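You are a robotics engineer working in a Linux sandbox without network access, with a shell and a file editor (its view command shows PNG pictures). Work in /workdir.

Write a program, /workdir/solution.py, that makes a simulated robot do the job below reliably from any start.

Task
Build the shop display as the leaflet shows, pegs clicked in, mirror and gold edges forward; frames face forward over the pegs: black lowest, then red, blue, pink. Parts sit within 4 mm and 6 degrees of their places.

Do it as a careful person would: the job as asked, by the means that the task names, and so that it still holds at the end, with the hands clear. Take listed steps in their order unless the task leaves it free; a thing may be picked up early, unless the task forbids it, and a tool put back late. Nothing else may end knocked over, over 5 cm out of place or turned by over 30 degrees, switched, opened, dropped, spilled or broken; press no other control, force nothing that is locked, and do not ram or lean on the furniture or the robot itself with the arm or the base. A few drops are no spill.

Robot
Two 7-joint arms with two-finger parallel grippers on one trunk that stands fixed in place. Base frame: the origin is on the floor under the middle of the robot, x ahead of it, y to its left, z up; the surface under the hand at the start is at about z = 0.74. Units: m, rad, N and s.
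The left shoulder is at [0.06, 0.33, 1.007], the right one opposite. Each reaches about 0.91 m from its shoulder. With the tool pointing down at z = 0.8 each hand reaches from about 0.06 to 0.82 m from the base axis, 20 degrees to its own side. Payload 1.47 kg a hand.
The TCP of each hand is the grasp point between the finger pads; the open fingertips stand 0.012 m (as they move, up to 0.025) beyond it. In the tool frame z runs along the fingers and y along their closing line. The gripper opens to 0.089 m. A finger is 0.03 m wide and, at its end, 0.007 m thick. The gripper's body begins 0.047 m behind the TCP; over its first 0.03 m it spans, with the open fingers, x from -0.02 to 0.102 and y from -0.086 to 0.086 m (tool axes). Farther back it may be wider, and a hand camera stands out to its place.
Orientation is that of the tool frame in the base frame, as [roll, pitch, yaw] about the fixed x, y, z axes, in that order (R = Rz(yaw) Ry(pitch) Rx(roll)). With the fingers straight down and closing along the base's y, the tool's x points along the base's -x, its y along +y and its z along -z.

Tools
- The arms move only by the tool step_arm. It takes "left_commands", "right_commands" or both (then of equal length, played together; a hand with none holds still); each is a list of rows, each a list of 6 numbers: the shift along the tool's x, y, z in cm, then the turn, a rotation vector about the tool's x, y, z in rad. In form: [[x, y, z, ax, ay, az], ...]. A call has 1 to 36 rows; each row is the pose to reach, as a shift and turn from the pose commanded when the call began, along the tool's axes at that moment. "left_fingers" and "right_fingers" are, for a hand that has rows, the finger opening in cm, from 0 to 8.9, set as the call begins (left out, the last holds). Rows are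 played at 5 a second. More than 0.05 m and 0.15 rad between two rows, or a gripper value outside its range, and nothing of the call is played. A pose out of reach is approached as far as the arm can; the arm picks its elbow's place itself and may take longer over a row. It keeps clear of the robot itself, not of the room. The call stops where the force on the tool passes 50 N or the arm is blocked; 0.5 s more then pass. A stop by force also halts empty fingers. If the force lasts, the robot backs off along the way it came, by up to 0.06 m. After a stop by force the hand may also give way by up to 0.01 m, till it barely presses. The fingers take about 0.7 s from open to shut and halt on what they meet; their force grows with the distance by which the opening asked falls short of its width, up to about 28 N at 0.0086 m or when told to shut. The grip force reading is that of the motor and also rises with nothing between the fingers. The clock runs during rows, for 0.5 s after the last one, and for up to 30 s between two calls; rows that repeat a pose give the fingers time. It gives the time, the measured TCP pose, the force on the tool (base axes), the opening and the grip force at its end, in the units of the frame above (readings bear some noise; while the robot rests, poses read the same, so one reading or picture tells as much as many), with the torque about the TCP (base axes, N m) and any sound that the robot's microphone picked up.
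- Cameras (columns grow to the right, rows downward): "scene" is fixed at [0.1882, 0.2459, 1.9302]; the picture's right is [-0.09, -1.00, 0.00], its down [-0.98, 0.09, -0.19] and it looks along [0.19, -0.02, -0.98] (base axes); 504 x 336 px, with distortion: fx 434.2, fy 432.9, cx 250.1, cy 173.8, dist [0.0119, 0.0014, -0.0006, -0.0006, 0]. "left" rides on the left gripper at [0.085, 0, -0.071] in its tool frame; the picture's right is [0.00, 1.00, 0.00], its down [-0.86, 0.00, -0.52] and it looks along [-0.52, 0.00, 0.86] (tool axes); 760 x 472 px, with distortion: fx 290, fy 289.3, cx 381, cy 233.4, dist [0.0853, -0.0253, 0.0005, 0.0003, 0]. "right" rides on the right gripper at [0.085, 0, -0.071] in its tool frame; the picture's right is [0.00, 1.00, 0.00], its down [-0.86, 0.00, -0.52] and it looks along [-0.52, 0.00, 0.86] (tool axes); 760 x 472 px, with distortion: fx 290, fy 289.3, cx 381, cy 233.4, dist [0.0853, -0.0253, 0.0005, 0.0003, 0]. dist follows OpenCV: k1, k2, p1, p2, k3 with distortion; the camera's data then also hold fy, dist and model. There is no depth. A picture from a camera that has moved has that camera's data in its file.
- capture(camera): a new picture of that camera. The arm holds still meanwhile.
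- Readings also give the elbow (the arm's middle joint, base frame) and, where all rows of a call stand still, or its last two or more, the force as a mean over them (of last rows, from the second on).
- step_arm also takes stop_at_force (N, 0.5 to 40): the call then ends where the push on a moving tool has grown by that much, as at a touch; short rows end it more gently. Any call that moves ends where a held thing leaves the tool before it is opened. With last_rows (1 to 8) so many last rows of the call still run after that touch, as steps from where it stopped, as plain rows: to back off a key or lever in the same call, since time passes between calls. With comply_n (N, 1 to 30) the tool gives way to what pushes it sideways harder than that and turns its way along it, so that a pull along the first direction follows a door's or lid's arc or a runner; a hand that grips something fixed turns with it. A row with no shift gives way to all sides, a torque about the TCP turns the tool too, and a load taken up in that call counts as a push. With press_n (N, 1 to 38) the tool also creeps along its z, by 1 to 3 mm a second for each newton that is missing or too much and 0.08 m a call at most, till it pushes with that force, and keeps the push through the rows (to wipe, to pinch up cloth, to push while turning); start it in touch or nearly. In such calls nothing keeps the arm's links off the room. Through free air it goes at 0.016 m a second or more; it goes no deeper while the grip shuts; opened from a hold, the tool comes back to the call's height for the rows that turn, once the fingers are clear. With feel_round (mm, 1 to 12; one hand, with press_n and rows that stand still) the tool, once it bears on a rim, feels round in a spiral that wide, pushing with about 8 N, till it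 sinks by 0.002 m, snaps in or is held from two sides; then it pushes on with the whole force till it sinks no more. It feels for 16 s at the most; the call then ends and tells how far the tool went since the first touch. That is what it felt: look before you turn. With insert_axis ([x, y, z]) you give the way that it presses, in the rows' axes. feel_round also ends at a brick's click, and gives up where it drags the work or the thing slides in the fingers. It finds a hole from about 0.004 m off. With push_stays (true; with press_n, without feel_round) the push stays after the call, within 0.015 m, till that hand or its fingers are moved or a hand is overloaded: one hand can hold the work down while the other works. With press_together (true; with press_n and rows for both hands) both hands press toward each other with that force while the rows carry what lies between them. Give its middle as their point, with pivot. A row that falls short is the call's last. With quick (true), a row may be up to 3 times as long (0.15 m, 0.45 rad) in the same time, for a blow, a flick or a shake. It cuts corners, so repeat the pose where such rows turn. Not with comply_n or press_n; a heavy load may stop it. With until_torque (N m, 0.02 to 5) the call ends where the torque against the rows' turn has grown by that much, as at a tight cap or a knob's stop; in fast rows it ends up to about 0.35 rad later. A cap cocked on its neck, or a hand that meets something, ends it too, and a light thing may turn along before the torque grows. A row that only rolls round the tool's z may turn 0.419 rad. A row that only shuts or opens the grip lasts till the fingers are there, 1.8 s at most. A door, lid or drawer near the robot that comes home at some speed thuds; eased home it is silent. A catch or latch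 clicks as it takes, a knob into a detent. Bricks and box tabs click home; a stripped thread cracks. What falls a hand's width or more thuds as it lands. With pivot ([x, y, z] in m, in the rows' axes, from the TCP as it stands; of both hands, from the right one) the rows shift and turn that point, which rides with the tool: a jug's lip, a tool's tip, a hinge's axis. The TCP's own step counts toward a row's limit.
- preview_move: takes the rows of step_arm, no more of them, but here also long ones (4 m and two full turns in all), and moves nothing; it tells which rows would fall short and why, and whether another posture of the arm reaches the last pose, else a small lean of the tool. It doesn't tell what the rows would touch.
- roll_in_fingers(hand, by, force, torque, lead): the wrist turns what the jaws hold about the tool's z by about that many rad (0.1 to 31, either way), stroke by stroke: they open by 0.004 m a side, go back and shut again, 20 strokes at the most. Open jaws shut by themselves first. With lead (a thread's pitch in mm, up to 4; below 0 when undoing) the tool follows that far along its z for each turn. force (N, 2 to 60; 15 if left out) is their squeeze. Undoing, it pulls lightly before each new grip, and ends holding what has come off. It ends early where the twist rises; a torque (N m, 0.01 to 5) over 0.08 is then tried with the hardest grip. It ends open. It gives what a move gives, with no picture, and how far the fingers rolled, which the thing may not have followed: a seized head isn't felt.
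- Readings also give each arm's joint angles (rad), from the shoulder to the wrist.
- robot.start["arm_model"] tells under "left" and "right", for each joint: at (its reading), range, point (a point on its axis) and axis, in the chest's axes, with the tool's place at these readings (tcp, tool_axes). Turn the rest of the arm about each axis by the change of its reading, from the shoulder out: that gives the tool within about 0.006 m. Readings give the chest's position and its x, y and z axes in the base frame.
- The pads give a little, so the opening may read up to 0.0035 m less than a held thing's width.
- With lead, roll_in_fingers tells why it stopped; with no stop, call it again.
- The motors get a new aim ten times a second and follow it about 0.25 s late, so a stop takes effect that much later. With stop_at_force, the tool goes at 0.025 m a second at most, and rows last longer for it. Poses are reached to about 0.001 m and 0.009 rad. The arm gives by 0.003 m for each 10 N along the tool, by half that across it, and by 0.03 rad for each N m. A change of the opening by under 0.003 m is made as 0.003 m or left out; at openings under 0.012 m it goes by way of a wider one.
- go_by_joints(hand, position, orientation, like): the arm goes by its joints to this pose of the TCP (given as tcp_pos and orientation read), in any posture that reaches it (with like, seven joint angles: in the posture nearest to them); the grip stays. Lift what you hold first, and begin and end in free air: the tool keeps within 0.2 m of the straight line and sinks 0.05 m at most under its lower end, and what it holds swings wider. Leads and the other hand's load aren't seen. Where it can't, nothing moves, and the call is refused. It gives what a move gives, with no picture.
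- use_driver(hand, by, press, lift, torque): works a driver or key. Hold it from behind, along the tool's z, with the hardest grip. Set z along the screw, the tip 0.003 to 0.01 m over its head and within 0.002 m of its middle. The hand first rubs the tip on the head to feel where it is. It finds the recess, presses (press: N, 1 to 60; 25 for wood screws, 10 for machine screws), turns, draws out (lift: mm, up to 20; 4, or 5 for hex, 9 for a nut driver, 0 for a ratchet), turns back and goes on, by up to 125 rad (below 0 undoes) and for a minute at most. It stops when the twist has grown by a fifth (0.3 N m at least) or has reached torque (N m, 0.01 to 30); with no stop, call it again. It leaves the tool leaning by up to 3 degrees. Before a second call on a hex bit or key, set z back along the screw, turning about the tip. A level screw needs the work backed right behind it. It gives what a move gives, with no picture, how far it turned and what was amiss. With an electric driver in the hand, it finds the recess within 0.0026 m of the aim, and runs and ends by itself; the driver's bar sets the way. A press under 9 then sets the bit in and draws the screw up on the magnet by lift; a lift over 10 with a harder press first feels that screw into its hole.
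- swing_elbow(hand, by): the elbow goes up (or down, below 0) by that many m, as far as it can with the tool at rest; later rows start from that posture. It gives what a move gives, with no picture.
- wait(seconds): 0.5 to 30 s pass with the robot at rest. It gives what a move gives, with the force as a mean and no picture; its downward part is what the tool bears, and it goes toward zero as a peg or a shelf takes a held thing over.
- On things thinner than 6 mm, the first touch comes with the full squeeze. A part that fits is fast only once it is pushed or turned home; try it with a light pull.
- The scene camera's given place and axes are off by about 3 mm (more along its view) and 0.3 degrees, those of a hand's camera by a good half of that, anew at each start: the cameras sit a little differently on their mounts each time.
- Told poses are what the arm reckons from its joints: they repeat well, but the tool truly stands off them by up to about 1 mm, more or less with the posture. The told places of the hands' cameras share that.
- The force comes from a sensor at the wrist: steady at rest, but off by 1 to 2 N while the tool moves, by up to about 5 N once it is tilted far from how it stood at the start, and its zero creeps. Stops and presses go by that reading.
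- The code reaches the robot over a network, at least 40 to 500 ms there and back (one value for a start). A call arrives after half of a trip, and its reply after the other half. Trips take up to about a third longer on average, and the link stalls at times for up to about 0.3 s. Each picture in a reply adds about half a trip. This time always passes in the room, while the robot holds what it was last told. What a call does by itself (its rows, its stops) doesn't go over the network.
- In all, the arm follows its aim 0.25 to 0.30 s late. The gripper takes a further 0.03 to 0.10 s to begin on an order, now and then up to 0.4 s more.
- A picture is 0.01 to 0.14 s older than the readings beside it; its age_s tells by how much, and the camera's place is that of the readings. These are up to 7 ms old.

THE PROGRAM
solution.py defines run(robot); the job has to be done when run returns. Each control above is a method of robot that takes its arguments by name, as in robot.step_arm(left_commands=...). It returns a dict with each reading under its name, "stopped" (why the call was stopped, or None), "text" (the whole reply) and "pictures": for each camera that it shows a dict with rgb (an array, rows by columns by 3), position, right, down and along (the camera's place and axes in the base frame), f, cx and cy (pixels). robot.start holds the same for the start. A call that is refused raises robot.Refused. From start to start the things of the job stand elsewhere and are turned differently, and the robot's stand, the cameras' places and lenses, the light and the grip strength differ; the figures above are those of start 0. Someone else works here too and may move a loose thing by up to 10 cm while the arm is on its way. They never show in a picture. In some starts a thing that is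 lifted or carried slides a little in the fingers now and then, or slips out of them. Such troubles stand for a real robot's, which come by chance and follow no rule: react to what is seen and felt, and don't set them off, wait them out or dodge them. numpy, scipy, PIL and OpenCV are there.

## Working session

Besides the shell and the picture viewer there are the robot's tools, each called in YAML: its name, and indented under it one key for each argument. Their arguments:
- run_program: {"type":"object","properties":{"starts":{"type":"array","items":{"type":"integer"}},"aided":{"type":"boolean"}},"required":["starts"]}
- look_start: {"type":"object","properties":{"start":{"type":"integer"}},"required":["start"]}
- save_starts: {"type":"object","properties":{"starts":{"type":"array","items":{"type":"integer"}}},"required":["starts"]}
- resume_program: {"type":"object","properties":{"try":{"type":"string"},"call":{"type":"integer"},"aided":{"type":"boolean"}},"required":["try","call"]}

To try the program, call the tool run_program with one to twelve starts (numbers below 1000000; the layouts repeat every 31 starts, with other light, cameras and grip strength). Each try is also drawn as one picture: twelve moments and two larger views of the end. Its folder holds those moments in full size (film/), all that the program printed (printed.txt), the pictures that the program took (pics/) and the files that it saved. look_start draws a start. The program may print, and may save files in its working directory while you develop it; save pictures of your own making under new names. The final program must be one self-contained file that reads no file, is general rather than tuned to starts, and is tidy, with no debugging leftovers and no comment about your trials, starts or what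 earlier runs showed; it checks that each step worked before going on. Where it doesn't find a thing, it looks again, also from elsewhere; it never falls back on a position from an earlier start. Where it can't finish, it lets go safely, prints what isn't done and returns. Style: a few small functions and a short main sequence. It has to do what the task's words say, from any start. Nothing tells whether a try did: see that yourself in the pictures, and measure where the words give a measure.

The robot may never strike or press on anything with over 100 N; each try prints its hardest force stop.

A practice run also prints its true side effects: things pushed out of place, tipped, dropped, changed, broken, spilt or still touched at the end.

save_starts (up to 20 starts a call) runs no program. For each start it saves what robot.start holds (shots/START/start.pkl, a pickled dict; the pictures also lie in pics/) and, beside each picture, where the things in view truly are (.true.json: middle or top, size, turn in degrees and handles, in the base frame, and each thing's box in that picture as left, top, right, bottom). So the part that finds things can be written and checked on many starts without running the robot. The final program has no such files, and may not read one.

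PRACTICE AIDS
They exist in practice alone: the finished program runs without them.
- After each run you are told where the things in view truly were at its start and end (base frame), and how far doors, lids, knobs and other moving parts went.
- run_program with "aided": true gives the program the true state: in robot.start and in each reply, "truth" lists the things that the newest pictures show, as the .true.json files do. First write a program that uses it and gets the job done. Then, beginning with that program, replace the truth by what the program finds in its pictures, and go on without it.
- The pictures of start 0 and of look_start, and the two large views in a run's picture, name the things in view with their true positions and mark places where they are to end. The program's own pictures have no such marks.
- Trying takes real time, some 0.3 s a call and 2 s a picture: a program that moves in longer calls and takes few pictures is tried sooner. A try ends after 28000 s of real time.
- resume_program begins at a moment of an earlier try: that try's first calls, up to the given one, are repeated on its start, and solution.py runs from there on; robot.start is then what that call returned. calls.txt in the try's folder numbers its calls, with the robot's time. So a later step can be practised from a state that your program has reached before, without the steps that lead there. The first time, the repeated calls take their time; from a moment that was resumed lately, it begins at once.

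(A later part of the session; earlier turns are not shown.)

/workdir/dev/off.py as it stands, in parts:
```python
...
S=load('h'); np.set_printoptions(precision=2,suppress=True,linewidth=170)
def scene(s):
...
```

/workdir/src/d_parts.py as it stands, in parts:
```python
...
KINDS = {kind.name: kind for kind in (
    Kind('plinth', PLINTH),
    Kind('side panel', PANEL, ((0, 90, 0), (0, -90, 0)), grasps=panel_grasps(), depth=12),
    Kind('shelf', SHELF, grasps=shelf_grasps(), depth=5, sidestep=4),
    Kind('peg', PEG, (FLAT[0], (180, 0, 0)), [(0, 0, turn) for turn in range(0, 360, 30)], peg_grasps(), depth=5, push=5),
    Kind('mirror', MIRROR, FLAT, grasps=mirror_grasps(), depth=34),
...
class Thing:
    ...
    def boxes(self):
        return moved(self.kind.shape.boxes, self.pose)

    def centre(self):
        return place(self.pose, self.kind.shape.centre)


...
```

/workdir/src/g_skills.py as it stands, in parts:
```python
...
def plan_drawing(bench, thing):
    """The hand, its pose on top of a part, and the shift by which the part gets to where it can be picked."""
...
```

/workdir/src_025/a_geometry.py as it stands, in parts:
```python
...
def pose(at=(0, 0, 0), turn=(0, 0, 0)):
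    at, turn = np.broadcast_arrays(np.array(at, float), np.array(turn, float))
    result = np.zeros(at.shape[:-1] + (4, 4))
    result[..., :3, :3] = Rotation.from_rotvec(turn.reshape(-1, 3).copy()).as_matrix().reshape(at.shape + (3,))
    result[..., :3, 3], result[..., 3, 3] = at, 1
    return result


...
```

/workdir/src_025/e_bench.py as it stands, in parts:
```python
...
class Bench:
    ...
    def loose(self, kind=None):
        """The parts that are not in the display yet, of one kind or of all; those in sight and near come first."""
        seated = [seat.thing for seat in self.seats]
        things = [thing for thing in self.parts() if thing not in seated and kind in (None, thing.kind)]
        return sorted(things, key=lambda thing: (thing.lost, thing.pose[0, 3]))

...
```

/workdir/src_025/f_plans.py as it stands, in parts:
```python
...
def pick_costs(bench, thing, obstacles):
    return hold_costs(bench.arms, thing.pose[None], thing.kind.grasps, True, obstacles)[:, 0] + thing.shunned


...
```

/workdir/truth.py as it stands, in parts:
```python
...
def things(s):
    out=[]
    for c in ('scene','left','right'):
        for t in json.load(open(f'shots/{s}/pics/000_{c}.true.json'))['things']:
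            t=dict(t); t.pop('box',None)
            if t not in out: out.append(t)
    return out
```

```bash
cd /workdir && export OMP_NUM_THREADS=1 && cat > dev/t3.py <<'EOF'
from off import *
for s in (15,16):
  for gone in (1,3):
    B=scene(s); L=B.loose(S.KINDS['shelf'])
    for t in L[3-gone:3]: B.things.remove(t)
    for t in L[3:]:
        c=S.pick_costs(B,t,B.boxes(t)).min(); print(s,t.centre(),c)
        if np.isinf(c):
            for k in range(4):
                try:
                    a,tool,sh=S.plan_drawing(B,t); print('  ',a.side,tool[:3,2],sh*1000,sh@t.pose[:3,:3]*1000)
                except S.Trouble as e: print(e)
EOF
python dev/t3.py; grep -B3 -A14 "draw_shelf" runs/024_start15/log.txt | cut -c1-170 | head -50
```

```text
15 [0.83 0.65 0.75] inf
   left [ 0.71  0.   -0.71] [-87.54 -12.79  -0.  ] [ 17.86 -86.65   0.  ]
   left [ 0.71  0.   -0.71] [-79.98  -9.01  -0.  ] [ 13.65 -79.32   0.  ]
   left [ 0.71  0.   -0.71] [-74.81 -14.77  -0.  ] [ 19.1  -73.83   0.  ]
   left [ 0.71  0.   -0.71] [-75.14  -5.6   -0.  ] [  9.96 -74.69   0.  ]
15 [0.83 0.65 0.75] inf
   left [ 0.88  0.   -0.47] [-108.14   14.98   -0.  ] [  -8.67 -108.83    0.  ]
   left [ 0.71  0.   -0.71] [-101.95    5.39    0.  ] [   0.55 -102.09    0.  ]
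   left [ 0.71  0.   -0.71] [-99.5   -3.72   0.  ] [  9.5  -99.11   0.  ]
   left [ 0.71  0.   -0.71] [-97.94 -10.26  -0.  ] [ 15.94 -97.18   0.  ]
16 [0.81 0.59 0.75] inf
   left [ 0.37  0.   -0.93] [-55.04 -22.72   0.  ] [ -4.08 -59.4    0.  ]
   left [ 0.37  0.   -0.93] [-51.21 -40.32  -0.  ] [ 13.39 -63.79   0.  ]
   left [ 0.37  0.   -0.93] [-64.5  -20.17   0.  ] [-10.57 -66.75   0.  ]
   left [ 0.37  0.   -0.93] [-58.96 -41.14   0.  ] [ 10.69 -71.1    0.  ]
16 [0.81 0.59 0.75] inf
   left [ 0.37  0.   -0.93] [-104.06  -34.22   -0.  ] [ -15.54 -108.43    0.  ]
   left [ 0.37  0.   -0.93] [-89.9  -44.06   0.  ] [  -0.43 -100.11    0.  ]
   left [ 0.37  0.   -0.93] [-101.83  -32.3     0.  ] [ -16.27 -105.58    0.  ]
   left [ 0.37  0.   -0.93] [-100.15  -25.59    0.  ] [ -21.54 -101.1     0.  ]
    48 #21    = (590 329 740) yaw -88.7 tilt 0.0 cpu 20.7
    48 #21   make_room 
    48 #21    unblock shelf@(826 646 755)
    48 #21     draw_shelf shelf@(826 646 755)
    48 #21      TROUBLE the hands can not get at the shelf
    48 #21    empty_hands 
    48 #21  bring seat side panel (78 9 8)
    48 #21   best_plan side panel@(698 457 819)
    48 #21    = plan 0.5 left grasp at(0 20 78) z(0.00 0.37 -0.93) x(0.00 0.93 0.37) w5 cpu 0.1
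    48 #21   take_hold side panel@(698 457 819) left grasp at(0 20 78) z(0.00 0.37 -0.93) x(0.00 0.93 0.37) w5
    48 #21    park right
    48 #21    move left (713 457 878) yaw -0.2 tilt 158.0 0.017
    82 #22     step l n=15 fingers=1.7 -> (713.4 457.4 877.9) F(0.1 -0.2 0.3) w16.8  q(0.40 0.66 -0.74 1.69 0.82 0.68 -0.73)
    82 #23    picture left
    82 #23    track side panel@(698 457 819)
    82 #23     refit share 0.70 of 86 moved (0.2 1.0 -0.2) (0.0 -0.0 -0.0) cpu 0.1
    82 #23     =  (699 458 744) yaw -90.2 tilt 0.0 | est-true (0.5 0.7 -0.2) yaw 0.0 tilt 0
    82 #23    track side panel@(699 505 819)
--
   156 #61    = (586 319 740) yaw -91.0 tilt 0.0 cpu 18.8
   156 #61   make_room 
   156 #61    unblock shelf@(826 646 755)
   156 #61     draw_shelf shelf@(826 646 755)
   156 #61      TROUBLE the hands can not get at the shelf
   156 #61    empty_hands 
   156 #61   draw_display 
   156 #61    take_hold side panel@(668 380 823) left grasp at(0 20 78) z(0.00 0.37 -0.93) x(0.00 0.93 0.37) w5
   156 #61     park right
   156 #61     straighten left
   156 #61     move left (683 381 882) yaw 0.4 tilt 158.0 0.017
   183 #62      step l n=16  -> (683.4 380.4 881.5) F(-0.3 0.2 0.1) w12.0  q(0.79 0.65 -1.00 1.86 0.94 0.68 -0.68)
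   184 #63      step l n=2 fingers=1.7 -> (683.5 380.5 881.7) F(-0.2 0.2 0.4) w16.8 
   184 #64     picture left
   184 #64     track side panel@(668 380 823)
   184 #64      refit share 0.76 of 84 moved (-0.9 -0.3 -0.3) (0.0 -0.0 0.1) cpu 0.1
   184 #64      =  (667 380 747) yaw -89.5 tilt 0.0 | est-true (-0.1 0.2 -0.5) yaw 1.0 tilt 0
   187 #65     step l n=11 stop_at_force=6 -> (681.8 380.9 830.9) F(-0.2 -0.1 0.3) w16.8 
--
   197 #71    =  cpu 1.0
   197 #71   make_room 
   197 #71    unblock shelf@(826 646 755)
   197 #71     draw_shelf shelf@(826 646 755)
   197 #71      TROUBLE the hands can not get at the shelf
   197 #71    empty_hands 
   197 #71  bring seat shelf (0 -77 42)
   197 #71   best_plan shelf@(592 659 754)
   197 #71    = plan 0.0 left grasp at(0 0 2) z(0.00 0.00 -1.00) x(-1.00 0.00 -0.00) w48 cpu 0.1
   197 #71   take_hold shelf@(592 659 754) left grasp at(0 0 2) z(0.00 0.00 -1.00) x(-1.00 0.00 -0.00) w48
   197 #71    park right
   197 #71    move left (592 659 818) yaw 86.7 tilt 180.0 0.062
```

run_program:
  starts: [6,12,19,21,23,24,26,27]
  aided: true

```text
start 6: the program ran to its end; ended at 1066 s after 399 calls; force stops 0; side effects: none; picture: runs/026_start6/film.png
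truly, at the start (base frame, m): display plinth middle [0.413, 0.2, 0.75], turned -90.0 degrees; stepped side panel middle [0.441, 0.393, 0.819], turned -9.0 degrees; stepped side panel middle [0.433, 0.346, 0.819], turned -9.0 degrees; display shelf middle [0.325, 0.578, 0.754], turned -99.0 degrees; display frame middle [0.427, -0.15, 0.763], turned 81.0 degrees; display shelf middle [0.402, 0.565, 0.754], turned -99.0 degrees; display frame middle [0.215, -0.109, 0.763], turned -96.0 degrees; display shelf middle [0.479, 0.553, 0.754], turned -99.0 degrees; display frame middle [0.517, -0.16, 0.763], turned -81.0 degrees; display shelf middle [0.556, 0.54, 0.754], turned -99.0 degrees; display frame middle [0.278, -0.149, 0.763], turned -109.0 degrees; mirror panel middle [0.469, 0.053, 0.8], turned -4.0 degrees; header sign middle [0.466, 0.017, 0.766], turned -4.0 degrees; name plate middle [0.464, -0.019, 0.763], turned -4.0 degrees; nose peg middle [0.342, -0.249, 0.746], turned 117.0 degrees; nose peg middle [0.24, 0.274, 0.746], turned 63.0 degrees
truly, at the end (base frame, m): display plinth middle [0.413, 0.2, 0.75], turned -90.0 degrees; stepped side panel middle [0.422, 0.278, 0.823], turned 0.0 degrees; stepped side panel middle [0.422, 0.122, 0.823], turned 0.0 degrees; display shelf middle [0.335, 0.2, 0.785], turned -90.0 degrees; display frame middle [0.328, 0.199, 0.81], turned -92.0 degrees; display shelf middle [0.402, 0.565, 0.754], turned -99.0 degrees; display frame middle [0.215, -0.109, 0.763], turned -96.0 degrees; display shelf middle [0.479, 0.553, 0.754], turned -99.0 degrees; display frame middle [0.517, -0.16, 0.763], turned -81.0 degrees; display shelf middle [0.556, 0.54, 0.754], turned -99.0 degrees; display frame middle [0.278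, -0.149, 0.763], turned -109.0 degrees; mirror panel middle [0.522, 0.2, 0.92], turned -90.0 degrees; header sign middle [0.466, 0.017, 0.766], turned -4.0 degrees; name plate middle [0.464, -0.019, 0.763], turned -4.0 degrees; nose peg middle [0.324, 0.2, 0.793], turned 62.0 degrees; nose peg middle [0.694, 0.048, 0.746], turned 74.0 degrees
the shelf slipped out of the fingers
the peg slipped out of the fingers
the mirror slipped out of the fingers
the black frame slipped out of the fingers
the black frame is nowhere to be seen
the black frame does not sit right
the black frame is not where it was
not done: shelf, shelf, shelf, peg, peg, peg, header, name plate, red frame, blue frame, pink frame
clock 1066 calls 399 cpu 233

start 12: the program ran to its end; ended at 1304 s after 492 calls; force stops 0; side effects: none; picture: runs/026_start12/film.png
truly, at the start (base frame, m): display plinth middle [0.651, 0.299, 0.75], turned -96.0 degrees; stepped side panel middle [0.689, 0.492, 0.819], turned 2.0 degrees; stepped side panel middle [0.69, 0.444, 0.819], turned 2.0 degrees; display shelf middle [0.486, 0.716, 0.754], turned -103.0 degrees; display frame middle [0.847, 0.035, 0.763], turned 149.0 degrees; display shelf middle [0.562, 0.698, 0.754], turned -103.0 degrees; display frame middle [0.463, -0.069, 0.763], turned -94.0 degrees; display shelf middle [0.638, 0.68, 0.754], turned -103.0 degrees; display frame middle [0.723, -0.027, 0.763], turned -90.0 degrees; display shelf middle [0.714, 0.662, 0.754], turned -103.0 degrees; display frame middle [0.656, -0.035, 0.763], turned -119.0 degrees; mirror panel middle [0.65, 0.15, 0.8], turned -1.0 degrees; header sign middle [0.582, -0.064, 0.76], turned 86.0 degrees; name plate middle [0.649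, 0.078, 0.763], turned -1.0 degrees; nose peg middle [0.405, -0.059, 0.746], turned 154.0 degrees; nose peg middle [0.453, 0.349, 0.746], turned 135.0 degrees
truly, at the end (base frame, m): display plinth middle [0.553, 0.298, 0.75], turned -95.0 degrees; stepped side panel middle [0.555, 0.217, 0.823], turned -5.0 degrees; stepped side panel middle [0.569, 0.373, 0.823], turned -5.0 degrees; display shelf middle [0.476, 0.304, 0.785], turned -95.0 degrees; display frame middle [0.847, 0.035, 0.763], turned 149.0 degrees; display shelf middle [0.562, 0.698, 0.754], turned -103.0 degrees; display frame middle [0.463, -0.069, 0.763], turned -94.0 degrees; display shelf middle [0.638, 0.68, 0.754], turned -103.0 degrees; display frame middle [0.723, -0.027, 0.763], turned -90.0 degrees; display shelf middle [0.714, 0.662, 0.754], turned -103.0 degrees; display frame middle [0.656, -0.035, 0.763], turned -119.0 degrees; mirror panel middle [0.668, 0.268, 0.884], turned -90.0 degrees; header sign middle [0.582, -0.064, 0.76], turned 86.0 degrees; name plate middle [0.649, 0.078, 0.763], turned -1.0 degrees; nose peg middle [0.393, 0.316, 0.747], turned 13.0 degrees; nose peg middle [0.418, 0.056, 0.747], turned 55.0 degrees
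the shelf slipped out of the fingers
the peg is not where it was
the peg is not where it was
the peg slipped out of the fingers
the peg is not where it was
the peg is not where it was
the mirror slipped out of the fingers
the fingers met something at the mirror
the mirror is nowhere to be seen
time limit
clock 1304 calls 492 cpu 365

start 19: the program ran to its end; ended at 870 s after 307 calls; force stops 0; side effects: none; picture: runs/026_start19/film.png
truly, at the start (base frame, m): display plinth middle [0.598, 0.088, 0.75], turned 97.0 degrees; stepped side panel middle [0.588, 0.29, 0.819], turned 1.0 degrees; stepped side panel middle [0.589, 0.242, 0.819], turned 1.0 degrees; display shelf middle [0.416, 0.416, 0.754], turned -71.0 degrees; display frame middle [0.561, -0.236, 0.763], turned 99.0 degrees; display shelf middle [0.49, 0.441, 0.754], turned -71.0 degrees; display frame middle [0.41, -0.282, 0.763], turned -96.0 degrees; display shelf middle [0.564, 0.466, 0.754], turned -71.0 degrees; display frame middle [0.626, -0.231, 0.763], turned -92.0 degrees; display shelf middle [0.638, 0.491, 0.754], turned -71.0 degrees; display frame middle [0.505, -0.279, 0.763], turned -75.0 degrees; mirror panel middle [0.595, -0.054, 0.8], turned 0.0 degrees; header sign middle [0.366, 0.068, 0.76], turned -86.0 degrees; name plate middle [0.595, -0.126, 0.763], turned 0.0 degrees; nose peg middle [0.813, -0.101, 0.746], turned 86.0 degrees; nose peg middle [0.451, -0.184, 0.746], turned 92.0 degrees
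truly, at the end (base frame, m): display plinth middle [0.598, 0.088, 0.75], turned 97.0 degrees; stepped side panel middle [0.58, 0.164, 0.823], turned -173.0 degrees; stepped side panel middle [0.598, 0.009, 0.823], turned -173.0 degrees; display shelf middle [0.675, 0.097, 0.785], turned 97.0 degrees; display frame middle [0.683, 0.097, 0.81], turned 97.0 degrees; display shelf middle [0.49, 0.441, 0.754], turned -71.0 degrees; display frame middle [0.41, -0.282, 0.763], turned -96.0 degrees; display shelf middle [0.566, 0.466, 0.754], turned -71.0 degrees; display frame middle [0.475, -0.461, 0.763], turned 149.0 degrees; display shelf middle [0.64, 0.491, 0.754], turned -73.0 degrees; display frame middle [0.505, -0.279, 0.763], turned -75.0 degrees; mirror panel middle [0.49, 0.075, 0.92], turned 97.0 degrees; header sign middle [0.366, 0.068, 0.76], turned -86.0 degrees; name plate middle [0.595, -0.126, 0.763], turned 0.0 degrees; nose peg middle [0.813, -0.101, 0.746], turned 86.0 degrees; nose peg middle [0.473, -0.156, 0.751], turned 92.0 degrees
the shelf slipped out of the fingers
the shelf slipped out of the fingers
the peg slipped out of the fingers
the peg is not where it was
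the peg is not where it was
the mirror slipped out of the fingers
the black frame slipped out of the fingers
not done: shelf, shelf, shelf, peg, peg, peg, header, name plate, red frame, blue frame, pink frame
clock 870 calls 307 cpu 139

start 21: the program ran to its end; ended at 671 s after 280 calls; force stops 0; side effects: none; picture: runs/026_start21/film.png
truly, at the start (base frame, m): display plinth middle [0.463, 0.15, 0.75], turned -90.0 degrees; stepped side panel middle [0.494, 0.338, 0.819], turned -4.0 degrees; stepped side panel middle [0.49, 0.29, 0.819], turned -4.0 degrees; display shelf middle [0.384, 0.47, 0.754], turned -74.0 degrees; display frame middle [0.5, -0.197, 0.763], turned -98.0 degrees; display shelf middle [0.459, 0.491, 0.754], turned -74.0 degrees; display frame middle [0.343, -0.239, 0.763], turned -86.0 degrees; display shelf middle [0.534, 0.513, 0.754], turned -74.0 degrees; display frame middle [0.687, -0.168, 0.763], turned -84.0 degrees; display shelf middle [0.609, 0.534, 0.754], turned -74.0 degrees; display frame middle [0.392, -0.195, 0.763], turned -99.0 degrees; mirror panel middle [0.532, 0.003, 0.8], turned -2.0 degrees; header sign middle [0.531, -0.033, 0.766], turned -2.0 degrees; name plate middle [0.53, -0.069, 0.763], turned -2.0 degrees; nose peg middle [0.64, 0.189, 0.746], turned -109.0 degrees; nose peg middle [0.296, -0.147, 0.746], turned -39.0 degrees
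truly, at the end (base frame, m): display plinth middle [0.463, 0.15, 0.75], turned -90.0 degrees; stepped side panel middle [0.472, 0.228, 0.823], turned 0.0 degrees; stepped side panel middle [0.472, 0.072, 0.823], turned 0.0 degrees; display shelf middle [0.385, 0.15, 0.784], turned -90.0 degrees; display frame middle [0.378, 0.148, 0.81], turned -91.0 degrees; display shelf middle [0.459, 0.491, 0.754], turned -74.0 degrees; display frame middle [0.343, -0.239, 0.763], turned -86.0 degrees; display shelf middle [0.534, 0.513, 0.754], turned -74.0 degrees; display frame middle [0.687, -0.168, 0.763], turned -84.0 degrees; display shelf middle [0.609, 0.534, 0.754], turned -74.0 degrees; display frame middle [0.392, -0.195, 0.763], turned -99.0 degrees; mirror panel middle [0.694, 0.098, 0.742], turned -129.0 degrees; header sign middle [0.531, -0.033, 0.766], turned -2.0 degrees; name plate middle [0.53, -0.069, 0.763], turned -2.0 degrees; nose peg middle [0.64, 0.189, 0.746], turned -109.0 degrees; nose peg middle [0.374, 0.15, 0.793], turned 118.0 degrees
the shelf slipped out of the fingers
the shelf slipped out of the fingers
the peg is not where it was
the peg slipped out of the fingers
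the mirror slipped out of the fingers
the hands can not get at the mirror
the hands can not get at the mirror
the hands can not get at the mirror
GAVE UP mirror
the black frame slipped out of the fingers
not done: shelf, shelf, shelf, peg, peg, peg, mirror, header, name plate, red frame, blue frame, pink frame
clock 671 calls 280 cpu 126

start 23: the program ran to its end; ended at 1309 s after 467 calls; force stops 0; side effects: wj show black on the floor; picture: runs/026_start23/film.png
truly, at the start (base frame, m): display plinth middle [0.612, 0.175, 0.75], turned 89.0 degrees; stepped side panel middle [0.535, 0.413, 0.819], turned 0.0 degrees; stepped side panel middle [0.534, 0.365, 0.819], turned 0.0 degrees; display shelf middle [0.443, 0.577, 0.754], turned -93.0 degrees; display frame middle [0.679, -0.135, 0.763], turned 67.0 degrees; display shelf middle [0.521, 0.573, 0.754], turned -93.0 degrees; display frame middle [0.342, -0.146, 0.763], turned -88.0 degrees; display shelf middle [0.599, 0.569, 0.754], turned -93.0 degrees; display frame middle [0.604, -0.16, 0.763], turned -93.0 degrees; display shelf middle [0.677, 0.564, 0.754], turned -93.0 degrees; display frame middle [0.433, -0.139, 0.763], turned -121.0 degrees; mirror panel middle [0.519, 0.031, 0.8], turned -4.0 degrees; header sign middle [0.517, -0.005, 0.766], turned -4.0 degrees; name plate middle [0.515, -0.041, 0.763], turned -4.0 degrees; nose peg middle [0.381, -0.237, 0.746], turned -89.0 degrees; nose peg middle [0.301, -0.104, 0.746], turned -178.0 degrees
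truly, at the end (base frame, m): display plinth middle [0.612, 0.175, 0.75], turned 89.0 degrees; stepped side panel middle [0.601, 0.097, 0.823], turned 179.0 degrees; stepped side panel middle [0.605, 0.253, 0.823], turned 179.0 degrees; display shelf middle [0.589, 0.453, 0.742], turned 178.0 degrees; display frame middle [-0.488, -0.319, 0.023], turned -25.0 degrees; display shelf middle [0.689, 0.173, 0.784], turned 89.0 degrees; display frame middle [0.342, -0.146, 0.763], turned -88.0 degrees; display shelf middle [0.599, 0.569, 0.754], turned -93.0 degrees; display frame middle [0.604, -0.16, 0.763], turned -93.0 degrees; display shelf middle [0.677, 0.564, 0.754], turned -93.0 degrees; display frame middle [0.433, -0.139, 0.763], turned -121.0 degrees; mirror panel middle [0.503, 0.178, 0.92], turned 89.0 degrees; header sign middle [0.517, -0.005, 0.766], turned -4.0 degrees; name plate middle [0.515, -0.041, 0.763], turned -4.0 degrees; nose peg middle [0.7, 0.172, 0.793], turned -150.0 degrees; nose peg middle [0.463, -0.199, 0.746], turned 129.0 degrees
the shelf slipped out of the fingers
the peg is not where it was
the peg slipped out of the fingers
the left hand found no way
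the mirror slipped out of the fingers
the black frame slipped out of the fingers
the black frame is nowhere to be seen
the black frame is nowhere to be seen
time limit
clock 1309 calls 467 cpu 265

start 24: the program ran to its end; ended at 912 s after 339 calls; force stops 0; side effects: none; picture: runs/026_start24/film.png
truly, at the start (base frame, m): display plinth middle [0.481, 0.293, 0.75], turned -81.0 degrees; stepped side panel middle [0.543, 0.511, 0.819], turned -6.0 degrees; stepped side panel middle [0.538, 0.463, 0.819], turned -6.0 degrees; display shelf middle [0.375, 0.662, 0.754], turned -88.0 degrees; display frame middle [0.403, -0.13, 0.763], turned 91.0 degrees; display shelf middle [0.453, 0.665, 0.754], turned -88.0 degrees; display frame middle [0.318, 0.009, 0.763], turned -101.0 degrees; display shelf middle [0.531, 0.667, 0.754], turned -88.0 degrees; display frame middle [0.597, -0.076, 0.763], turned -93.0 degrees; display shelf middle [0.609, 0.67, 0.754], turned -88.0 degrees; display frame middle [0.46, -0.059, 0.763], turned -76.0 degrees; mirror panel middle [0.562, 0.126, 0.8], turned -6.0 degrees; header sign middle [0.725, 0.308, 0.76], turned -72.0 degrees; name plate middle [0.554, 0.054, 0.763], turned -6.0 degrees; nose peg middle [0.408, -0.033, 0.746], turned 12.0 degrees; nose peg middle [0.716, 0.108, 0.746], turned -176.0 degrees
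truly, at the end (base frame, m): display plinth middle [0.481, 0.293, 0.75], turned -81.0 degrees; stepped side panel middle [0.478, 0.372, 0.823], turned 9.0 degrees; stepped side panel middle [0.502, 0.217, 0.823], turned 9.0 degrees; display shelf middle [0.404, 0.281, 0.784], turned -81.0 degrees; display frame middle [0.396, 0.281, 0.81], turned -81.0 degrees; display shelf middle [0.453, 0.665, 0.754], turned -88.0 degrees; display frame middle [0.318, 0.009, 0.763], turned -101.0 degrees; display shelf middle [0.531, 0.667, 0.754], turned -88.0 degrees; display frame middle [0.597, -0.076, 0.763], turned -93.0 degrees; display shelf middle [0.609, 0.67, 0.754], turned -88.0 degrees; display frame middle [0.46, -0.059, 0.763], turned -76.0 degrees; mirror panel middle [0.743, 0.179, 0.742], turned -161.0 degrees; header sign middle [0.72, 0.324, 0.76], turned -70.0 degrees; name plate middle [0.554, 0.054, 0.763], turned -6.0 degrees; nose peg middle [0.393, 0.28, 0.793], turned 22.0 degrees; nose peg middle [0.738, 0.0, 0.747], turned 82.0 degrees
truly, parts that move: left temple turns from 8 (shut) to 90 (open) degrees: 8 at the start, 8 to 8 on the way, 8 at the end; right temple turns from 0 (shut) to 90 (open) degrees: 0 at the start, 0 to 0.1 on the way, 0.1 at the end; left temple turns from 8 (shut) to 90 (open) degrees: 8 at the start, 8 to 8 on the way, 8 at the end; left temple turns from 8 (shut) to 90 (open) degrees: 8 at the start, 8 to 8 on the way, 8 at the end
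the shelf slipped out of the fingers
the peg slipped out of the fingers
the mirror slipped out of the fingers
the hands can not get at the mirror
the hands can not get at the mirror
the hands can not get at the mirror
GAVE UP mirror
the black frame slipped out of the fingers
the black frame is nowhere to be seen
not done: shelf, shelf, shelf, peg, peg, peg, mirror, header, name plate, red frame, blue frame, pink frame
clock 912 calls 339 cpu 190

start 26: the program ran to its end; ended at 628 s after 247 calls; force stops 0; side effects: none; picture: runs/026_start26/film.png
truly, at the start (base frame, m): display plinth middle [0.563, 0.25, 0.75], turned -90.0 degrees; stepped side panel middle [0.654, 0.441, 0.819], turned 2.0 degrees; stepped side panel middle [0.656, 0.393, 0.819], turned 2.0 degrees; display shelf middle [0.497, 0.623, 0.754], turned -90.0 degrees; display frame middle [0.874, 0.136, 0.763], turned 93.0 degrees; display shelf middle [0.575, 0.623, 0.754], turned -90.0 degrees; display frame middle [0.386, -0.115, 0.763], turned -78.0 degrees; display shelf middle [0.653, 0.622, 0.754], turned -90.0 degrees; display frame middle [0.663, -0.128, 0.763], turned -68.0 degrees; display shelf middle [0.731, 0.622, 0.754], turned -90.0 degrees; display frame middle [0.463, -0.118, 0.763], turned -86.0 degrees; mirror panel middle [0.595, 0.102, 0.8], turned -3.0 degrees; header sign middle [0.405, 0.237, 0.76], turned -96.0 degrees; name plate middle [0.591, 0.03, 0.763], turned -3.0 degrees; nose peg middle [0.595, -0.039, 0.746], turned 12.0 degrees; nose peg middle [0.354, 0.152, 0.746], turned 6.0 degrees
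truly, at the end (base frame, m): display plinth middle [0.563, 0.25, 0.75], turned -90.0 degrees; stepped side panel middle [0.572, 0.172, 0.823], turned 0.0 degrees; stepped side panel middle [0.572, 0.328, 0.823], turned 0.0 degrees; display shelf middle [0.485, 0.25, 0.785], turned -90.0 degrees; display frame middle [0.761, 0.297, 0.747], turned 175.0 degrees; display shelf middle [0.575, 0.623, 0.754], turned -90.0 degrees; display frame middle [0.386, -0.115, 0.763], turned -78.0 degrees; display shelf middle [0.653, 0.622, 0.754], turned -90.0 degrees; display frame middle [0.663, -0.128, 0.763], turned -68.0 degrees; display shelf middle [0.731, 0.622, 0.754], turned -90.0 degrees; display frame middle [0.463, -0.118, 0.763], turned -86.0 degrees; mirror panel middle [0.672, 0.25, 0.92], turned -90.0 degrees; header sign middle [0.405, 0.237, 0.76], turned -96.0 degrees; name plate middle [0.591, 0.03, 0.763], turned -3.0 degrees; nose peg middle [0.595, -0.039, 0.746], turned 12.0 degrees; nose peg middle [0.534, -0.037, 0.746], turned -72.0 degrees
the shelf slipped out of the fingers
the peg slipped out of the fingers
the mirror slipped out of the fingers
the black frame slipped out of the fingers
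the hands can not get at the black frame
the hands can not get at the black frame
the hands can not get at the black frame
GAVE UP black frame
not done: shelf, shelf, shelf, peg, peg, peg, header, name plate, black frame, red frame, blue frame, pink frame
clock 628 calls 247 cpu 90

start 27: the program ran to its end; ended at 1304 s after 462 calls; force stops 1, the hardest at 66 N; side effects: none; picture: runs/026_start27/film.png
truly, at the start (base frame, m): display plinth middle [0.518, 0.201, 0.75], turned -85.0 degrees; stepped side panel middle [0.532, 0.392, 0.819], turned -1.0 degrees; stepped side panel middle [0.531, 0.344, 0.819], turned -1.0 degrees; display shelf middle [0.431, 0.578, 0.754], turned -90.0 degrees; display frame middle [0.523, -0.123, 0.763], turned 81.0 degrees; display shelf middle [0.509, 0.578, 0.754], turned -90.0 degrees; display frame middle [0.335, -0.135, 0.763], turned -94.0 degrees; display shelf middle [0.587, 0.579, 0.754], turned -90.0 degrees; display frame middle [0.594, -0.15, 0.763], turned -97.0 degrees; display shelf middle [0.665, 0.579, 0.754], turned -90.0 degrees; display frame middle [0.464, -0.156, 0.763], turned -94.0 degrees; mirror panel middle [0.537, 0.054, 0.8], turned -2.0 degrees; header sign middle [0.767, 0.005, 0.76], turned 89.0 degrees; name plate middle [0.535, -0.018, 0.763], turned -2.0 degrees; nose peg middle [0.343, 0.21, 0.746], turned 10.0 degrees; nose peg middle [0.3, 0.162, 0.746], turned -172.0 degrees
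truly, at the end (base frame, m): display plinth middle [0.513, 0.152, 0.758], turned -107.0 degrees; stepped side panel middle [0.545, 0.231, 0.826], turned -17.0 degrees; stepped side panel middle [0.441, 0.02, 0.78], turned -36.0 degrees; display shelf middle [0.361, 0.17, 0.755], turned -111.0 degrees; display frame middle [0.523, -0.123, 0.763], turned 81.0 degrees; display shelf middle [0.509, 0.578, 0.754], turned -90.0 degrees; display frame middle [0.329, -0.143, 0.763], turned -91.0 degrees; display shelf middle [0.587, 0.579, 0.754], turned -90.0 degrees; display frame middle [0.594, -0.15, 0.763], turned -97.0 degrees; display shelf middle [0.665, 0.579, 0.754], turned -90.0 degrees; display frame middle [0.463, -0.159, 0.763], turned -94.0 degrees; mirror panel middle [0.708, 0.32, 0.796], turned -88.0 degrees; header sign middle [0.767, 0.005, 0.76], turned 89.0 degrees; name plate middle [0.532, -0.033, 0.763], turned -5.0 degrees; nose peg middle [0.34, 0.217, 0.747], turned 102.0 degrees; nose peg middle [0.412, -0.238, 0.746], turned -113.0 degrees
the shelf slipped out of the fingers
the peg slipped out of the fingers
the mirror slipped out of the fingers
the mirror is nowhere to be seen
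the plinth is nowhere to be seen
the plinth is nowhere to be seen
GAVE UP mirror
time limit
clock 1304 calls 462 cpu 227
```

```bash
cd /workdir && export OMP_NUM_THREADS=1 && for s in 6 12 19 21 23 24 26 27; do echo "== $s"; grep -E "bring|FORCED|TROUBLE|GAVE|= plan|draw_part|search_round|measure" runs/026_start$s/log.txt | grep -E "FORCED|GAVE|TROUBLE|bring" | grep -v "slipped" | sed -E 's/ +/ /g; s/seat //; s/\(0 [-0-9 ]+\)//; s/TROUBLE/!/; s/FORCED //' | cut -c1-70 | tail -n +3 | tr '\n' '|'; echo; done
```

```text
== 6
 101 #43 ! the left hand found no way| 132 #58 bring shelf | 152 #65 ! the left hand found no way| 156 #66 DROP (391 487 841) yaw -98.4 tilt 2.9| 186 #77 bring shelf | 219 #96 bring peg | 246 #104 DROP (378 234 964) yaw 103.8 tilt 90.8| 284 #116 bring peg | 284 #116 ! the left hand found no way| 292 #118 ! the left hand found no way| 324 #132 bring peg | 358 #146 bring peg | 447 #182 bring mirror | 471 #191 DROP (517 180 931) yaw -79.4 tilt 0.2| 504 #202 bring mirror | 551 #221 bring black frame | 551 #221 ! the left hand found no way| 585 #230 DROP (340 165 933) yaw -105.7 tilt 20.5| 830 #311 ! the black frame is nowhere to be seen| 830 #311 bring black frame | 878 #324 bring black frame | 940 #349 ! the black frame does not sit right| 967 #357 bring black frame | 973 #360 ! the black frame is not where it was| 1002 #369 bring black frame | 1044 #389 ! no place to look from|
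== 12
 180 #67 bring shelf | 200 #75 DROP (542 421 875) yaw -101.9 tilt 2.7| 227 #86 bring shelf | 319 #132 bring peg | 332 #135 ! the peg is not where it was| 358 #143 bring peg | 368 #145 ! the peg is not where it was| 368 #145 bring peg | 386 #152 DROP (455 -136 870) yaw -147.0 tilt 73.2| 416 #163 bring peg | 429 #169 ! the peg is not where it was| 454 #177 bring peg | 468 #183 ! the peg is not where it was| 497 #191 bring peg | 576 #226 bring mirror | 592 #233 DROP (716 284 930) yaw -95.2 tilt 0.1| 618 #245 ! the left hand found no way| 840 #325 bring mirror | 851 #332 ! the fingers met something at the mirror| 1064 #410 ! the mirror is nowhere to be seen| 1064 #410 bring mirror | 1081 #416 ! the left hand found no way| 1178 #450 ! the left hand found no way|
== 19
 155 #53 bring shelf | 178 #61 DROP (543 399 885) yaw -132.9 tilt 9.8| 208 #72 bring shelf | 262 #90 bring shelf | 297 #106 bring peg | 322 #114 DROP (470 -169 834) yaw 172.6 tilt 79.4| 357 #125 bring peg | 377 #131 ! the peg is not where it was| 406 #139 bring peg | 424 #145 ! the peg is not where it was| 454 #153 bring peg | 487 #167 bring peg | 565 #195 bring mirror | 583 #203 DROP (591 -48 863) yaw 7.6 tilt 1.7| 617 #214 bring mirror | 666 #232 bring black frame | 690 #242 DROP (566 -230 831) yaw 96.0 tilt 1.3| 729 #254 bring black frame | 783 #273 bring black frame |
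== 21
 136 #61 bring shelf | 153 #69 DROP (420 328 886) yaw -86.8 tilt 0.2| 183 #80 bring shelf | 234 #99 bring shelf | 264 #115 bring peg | 279 #118 ! the peg is not where it was| 279 #118 bring peg | 298 #125 DROP (503 -237 846) yaw -1.6 tilt 47.4| 372 #158 bring peg | 450 #193 bring mirror | 464 #200 DROP (556 64 928) yaw -41.0 tilt 0.4| 494 #211 bring mirror | 534 #224 bring mirror | 534 #224 ! the hands can not get at the mirror| 534 #224 bring mirror | 534 #224 ! the hands can not get at the mirror| 534 #224 bring mirror | 534 #224 ! the hands can not get at the mirror| 534 #224 GAVE UP mirror| 534 #224 bring black frame | 562 #235 DROP (495 -125 863) yaw -86.2 tilt 7.8| 594 #246 bring black frame |
== 23
 227 #90 bring shelf | 249 #98 DROP (583 482 867) yaw -162.8 tilt 2.3| 278 #109 bring shelf | 310 #125 bring peg | 330 #132 ! the peg is not where it was| 353 #140 bring peg | 373 #147 DROP (535 -140 888) yaw 131.2 tilt 91.9| 409 #159 bring peg | 438 #168 ! the left hand found no way| 453 #171 ! the left hand found no way| 458 #172 ! the left hand found no way| 474 #179 bring peg | 562 #216 bring mirror | 578 #224 DROP (524 30 836) yaw -3.6 tilt 1.2| 614 #235 bring mirror | 659 #253 bring black frame | 681 #262 ! the right hand found no way| 681 #262 ! the right hand found no way| 687 #263 DROP (598 -409 1108) yaw 49.0 tilt 18.4| 908 #335 ! the black frame is nowhere to be seen| 908 #335 bring black frame | 1067 #394 ! the black frame is nowhere to be seen| 1067 #394 bring black frame |
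== 24
 146 #62 bring shelf | 168 #70 DROP (402 279 830) yaw -82.5 tilt 0.1| 199 #81 bring shelf | 238 #103 bring peg | 262 #110 DROP (414 4 820) yaw -100.1 tilt 90.0| 292 #121 bring peg | 380 #159 bring mirror | 395 #166 DROP (578 174 917) yaw -27.8 tilt 0.0| 472 #198 bring mirror | 472 #198 ! the hands can not get at the mirror| 472 #198 bring mirror | 472 #198 ! the hands can not get at the mirror| 472 #198 bring mirror | 472 #198 ! the hands can not get at the mirror| 472 #198 GAVE UP mirror| 472 #198 bring black frame | 500 #206 DROP (363 247 889) yaw -52.3 tilt 15.0| 775 #288 ! the black frame is nowhere to be seen| 775 #288 bring black frame | 805 #296 bring black frame | 862 #318 ! no place to look from|
== 26
 144 #60 bring shelf | 167 #68 DROP (496 320 864) yaw -94.5 tilt 4.2| 201 #79 bring shelf | 230 #98 bring peg | 259 #107 DROP (465 63 935) yaw 19.3 tilt 97.4| 294 #118 bring peg | 328 #132 bring peg | 365 #146 bring peg | 457 #186 bring mirror | 473 #193 DROP (649 198 925) yaw -57.6 tilt 1.4| 503 #204 bring mirror | 562 #225 bring black frame | 596 #235 DROP (757 260 1101) yaw 173.4 tilt 55.2| 621 #246 bring black frame | 621 #246 ! the hands can not get at the black frame| 621 #246 bring black frame | 621 #246 ! the hands can not get at the black frame| 621 #246 bring black frame | 621 #246 ! the hands can not get at the black frame| 621 #246 GAVE UP black frame|
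== 27
 146 #57 bring shelf | 166 #65 DROP (441 568 842) yaw -99.0 tilt 0.7| 197 #76 bring shelf | 237 #96 bring peg | 264 #104 DROP (422 76 903) yaw -118.8 tilt 64.4| 298 #115 bring peg | 390 #151 bring mirror | 408 #159 DROP (619 197 929) yaw -79.3 tilt 0.5| 652 #235 ! the mirror is nowhere to be seen| 652 #235 bring mirror | 859 #289 ! the left hand found no way| 939 #320 bring mirror | 1068 #372 ! the plinth is nowhere to be seen| 1218 #431 ! the plinth is nowhere to be seen| 1218 #431 GAVE UP mirror|
```

View /workdir/runs/026_start27/film.png

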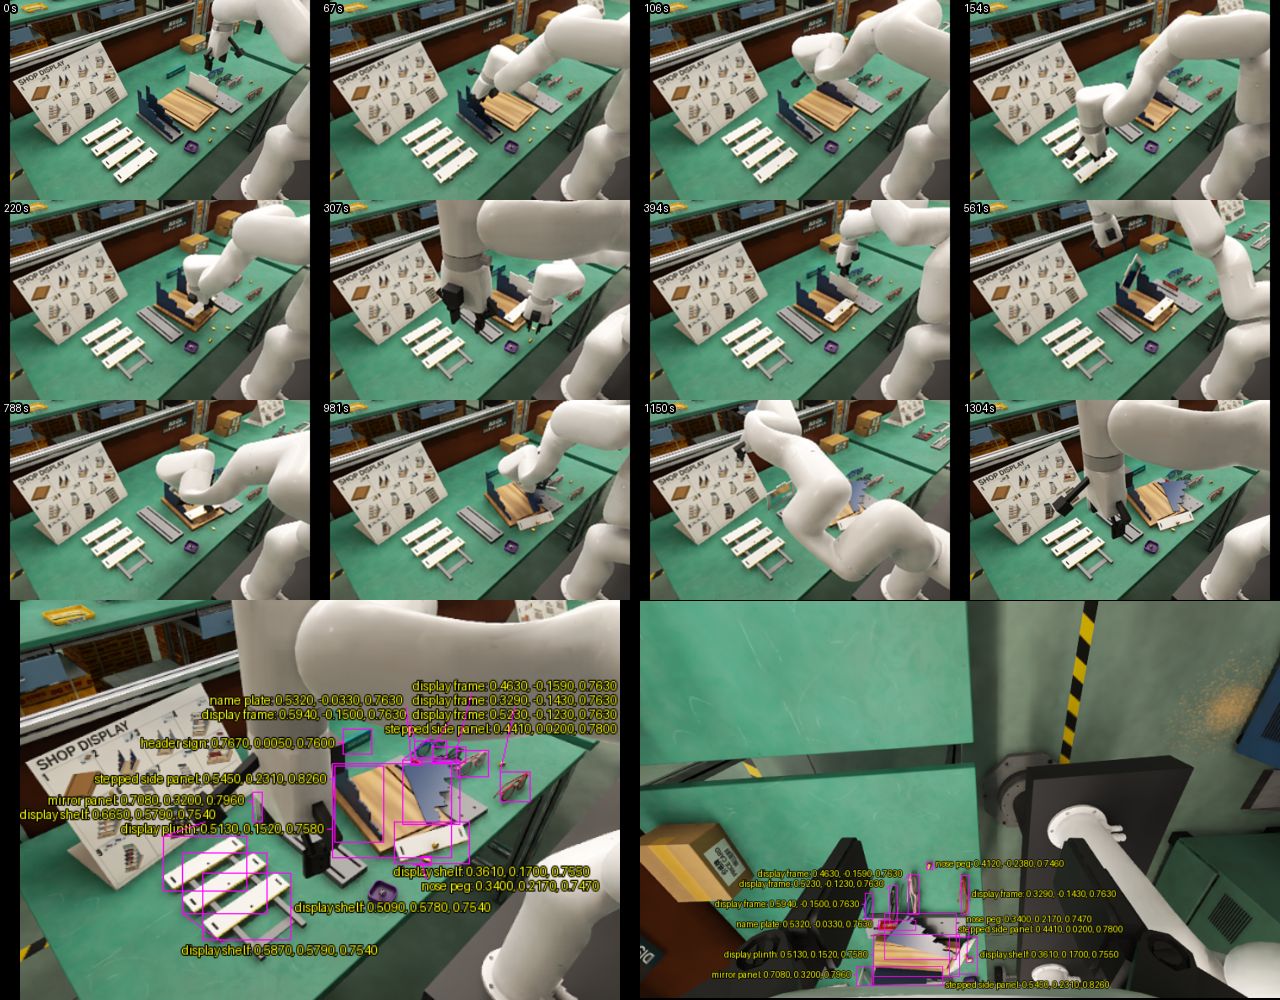

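```bash
cd /workdir && export OMP_NUM_THREADS=1 && awk '{c=substr($2,2)+0} c>=159 && c<=330' runs/026_start27/log.txt | grep -vE "picture|look_at|find share|fit share|park|move (left|right)|= *$" | grep -E "search_round|measure|= |TROUBLE|stopped|take_hold|bring|seek|overview|draw|unblock|set_aside|insert|F\([^)]*[0-9][0-9]\.[0-9]" | cut -c1-230 | head -70
```

```text
   413 #162    TROUBLE the mirror slipped out of the fingers
   413 #162 seek mirror@(620 197 796)
   422 #166  search_round mirror@(620 197 796) 0.16
   422 #166   =  0.81 (628 149 817) yaw -80.1 tilt 41.3 | est-true (0.5 -10.1 -36.8) yaw -81.0 tilt 35
   444 #170  measure mirror@(620 197 796) (628 149 817) yaw -80.1 tilt 41.3
   444 #170   =  0.25 (613 145 825) yaw 99.7 tilt 35.7 | est-true (-20.4 -19.9 -25.1) yaw -81.0 tilt 35
   444 #170  search_round mirror@(620 197 796) 0.16
   444 #170   =  0.72 (621 190 781) yaw -81.0 tilt 6.4 | est-true (0.4 -12.2 -59.6) yaw -81.0 tilt 35
   464 #174  measure mirror@(620 197 796) (621 190 781) yaw -81.0 tilt 6.4
   464 #174   =  0.05 (618 190 782) yaw -80.1 tilt 6.3 | est-true (-1.9 -11.1 -58.3) yaw -81.0 tilt 35
   464 #174  overview 
   512 #195  search_round mirror@(620 197 796) 2
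   512 #195   =  0.20 (616 199 740) yaw 99.1 tilt 6.0 | est-true (-5.0 8.7 -100.8) yaw -81.0 tilt 35
   538 #199  measure mirror@(620 197 796) (616 199 740) yaw 99.1 tilt 6.0
   538 #199   =  0.00 (616 199 749) yaw 99.0 tilt 6.1 | est-true (-30.0 0.6 -90.1) yaw -62.0 tilt 37
   538 #199  search_round mirror@(620 197 796) 2
   538 #199   =  0.25 (617 207 803) yaw 99.2 tilt 33.8 | est-true (-33.6 34.2 -45.2) yaw -62.0 tilt 37
   561 #203  measure mirror@(620 197 796) (617 207 803) yaw 99.2 tilt 33.8
   561 #203   =  0.11 (614 204 800) yaw -79.8 tilt 35.2 | est-true (-11.8 41.2 -47.7) yaw -77.0 tilt 39
   570 #207  search_round mirror@(620 197 796) 0.3
   570 #207   =  0.50 (623 152 769) yaw -79.0 tilt 32.0 | est-true (-5.7 -13.3 -76.6) yaw -77.0 tilt 39
   591 #212  measure mirror@(620 197 796) (623 152 769) yaw -79.0 tilt 32.0
   591 #212   =  0.04 (625 151 788) yaw -80.3 tilt 32.3 | est-true (-3.4 -14.7 -57.6) yaw -77.0 tilt 39
   591 #212  search_round mirror@(620 197 796) 0.3
   591 #212   =  0.46 (616 194 763) yaw -83.2 tilt 39.8 | est-true (-2.9 -36.5 -86.8) yaw -77.0 tilt 39
   610 #216  measure mirror@(620 197 796) (616 194 763) yaw -83.2 tilt 39.8
   610 #216   =  0.06 (615 193 798) yaw -83.2 tilt 39.9 | est-true (11.3 21.0 -55.3) yaw -100.0 tilt 35
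   610 #216  overview 
   652 #235  search_round mirror@(620 197 796) 2
   652 #235   =  0.15 (598 178 815) yaw -119.1 tilt 48.1 | est-true (-20.3 -0.4 -43.1) yaw -100.0 tilt 35
   652 #235  TROUBLE the mirror is nowhere to be seen
   652 #235 bring seat mirror (0 109 124)
   652 #235 seek mirror@(620 197 796)
   674 #239  search_round mirror@(620 197 796) 0.16
   674 #239   =  0.48 (605 64 782) yaw -99.6 tilt 3.9 | est-true (-6.5 -69.2 -58.4) yaw -100.0 tilt 35
   694 #244  measure mirror@(620 197 796) (605 64 782) yaw -99.6 tilt 3.9
   694 #244   =  0.05 (606 65 779) yaw 80.0 tilt 6.5 | est-true (-8.6 -66.9 -60.9) yaw -100.0 tilt 35
   694 #244  search_round mirror@(620 197 796) 0.16
   694 #244   =  0.48 (600 48 848) yaw 175.0 tilt 89.8 | est-true (-0.9 -33.7 -48.3) yaw -100.0 tilt 35
   720 #249  measure mirror@(620 197 796) (600 48 848) yaw 175.0 tilt 89.8
   720 #249   =  0.08 (594 47 850) yaw 152.0 tilt 90.7 | est-true (-6.3 -35.0 -46.3) yaw -100.0 tilt 35
   720 #249  overview 
   761 #268  search_round mirror@(620 197 796) 2
   761 #268   =  0.40 (444 193 871) yaw -86.8 tilt 132.9 | est-true (-187.9 21.7 -63.6) yaw -100.0 tilt 35
   788 #273  measure mirror@(620 197 796) (444 193 871) yaw -86.8 tilt 132.9
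   788 #273   =  0.10 (446 191 870) yaw -88.6 tilt 130.6 | est-true (-187.0 18.7 -62.7) yaw -100.0 tilt 35
   788 #273  search_round mirror@(620 197 796) 2
   788 #273   =  0.23 (595 86 844) yaw 57.2 tilt 96.4 | est-true (-3.4 3.1 -57.8) yaw -100.0 tilt 35
   810 #277  measure mirror@(620 197 796) (595 86 844) yaw 57.2 tilt 96.4
   810 #277   =  0.08 (593 85 848) yaw 62.6 tilt 95.6 | est-true (-3.2 2.4 -53.6) yaw -100.0 tilt 35
   821 #281  search_round mirror@(620 197 796) 0.3
   821 #281   =  0.25 (588 131 754) yaw -109.2 tilt 23.8 | est-true (-28.8 16.0 -90.9) yaw -100.0 tilt 35
   840 #285  measure mirror@(620 197 796) (588 131 754) yaw -109.2 tilt 23.8
   840 #285   =  0.03 (592 127 772) yaw -108.1 tilt 24.8 | est-true (-24.7 12.5 -72.7) yaw -100.0 tilt 36
   840 #285  search_round mirror@(620 197 796) 0.3
   840 #285   =  0.36 (737 161 796) yaw -13.8 tilt 62.0 | est-true (139.1 -23.5 -73.7) yaw -100.0 tilt 36
   858 #288    step l n=24  -> (641.8 30.7 996.0) F(3.4 2.2 2.3) M(-0.05 0.10 -0.30) w87.9 stopped in row 24 (left hand): the force on the tool passed its limit at 66 N (the readings are from after the stop); the commanded pose is
   859 #289    step l n=5  -> (650.3 61.7 1000.3) F(13.2 0.6 30.8) w87.3 
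   859 #289    TROUBLE the left hand found no way
   866 #292    step l n=7  -> (625.4 22.9 950.7) F(-3.2 -2.0 11.1) w85.6  q(1.13 0.47 -0.53 1.75 -0.74 0.77 -1.19)
   866 #293  measure mirror@(620 197 796) (737 161 796) yaw -13.8 tilt 62.0
   866 #293   =  0.02 (742 163 803) yaw -13.9 tilt 62.5 | est-true (132.3 -9.6 -77.4) yaw -103.0 tilt 35
   866 #293  overview 
   915 #316  search_round mirror@(620 197 796) 2
   915 #316   =  0.90 (459 -106 784) yaw -148.9 tilt 95.8 | est-true (-0.5 0.2 -2.0) yaw -149.0 tilt 96
   939 #320  measure mirror@(620 197 796) (459 -106 784) yaw -148.9 tilt 95.8
   939 #320   =  0.91 (459 -105 785) yaw -148.8 tilt 96.0 | est-true (-0.5 0.3 -0.4) yaw -149.0 tilt 96
   939 #320 bring seat mirror (0 109 124)
   939 #320   = plan 20.8 right grasp at(0 1 117) z(0.00 -1.00 0.00) x(0.00 0.00 1.00) w60 > left grasp at(0 0 88) z(0.00 0.00 -1.00) x(-1.00 0.00 -0.00) w4 cpu 1.3
   939 #320  take_hold mirror@(432 -57 780) right grasp at(0 1 117) z(0.00 -1.00 0.00) x(0.00 0.00 1.00) w60
```

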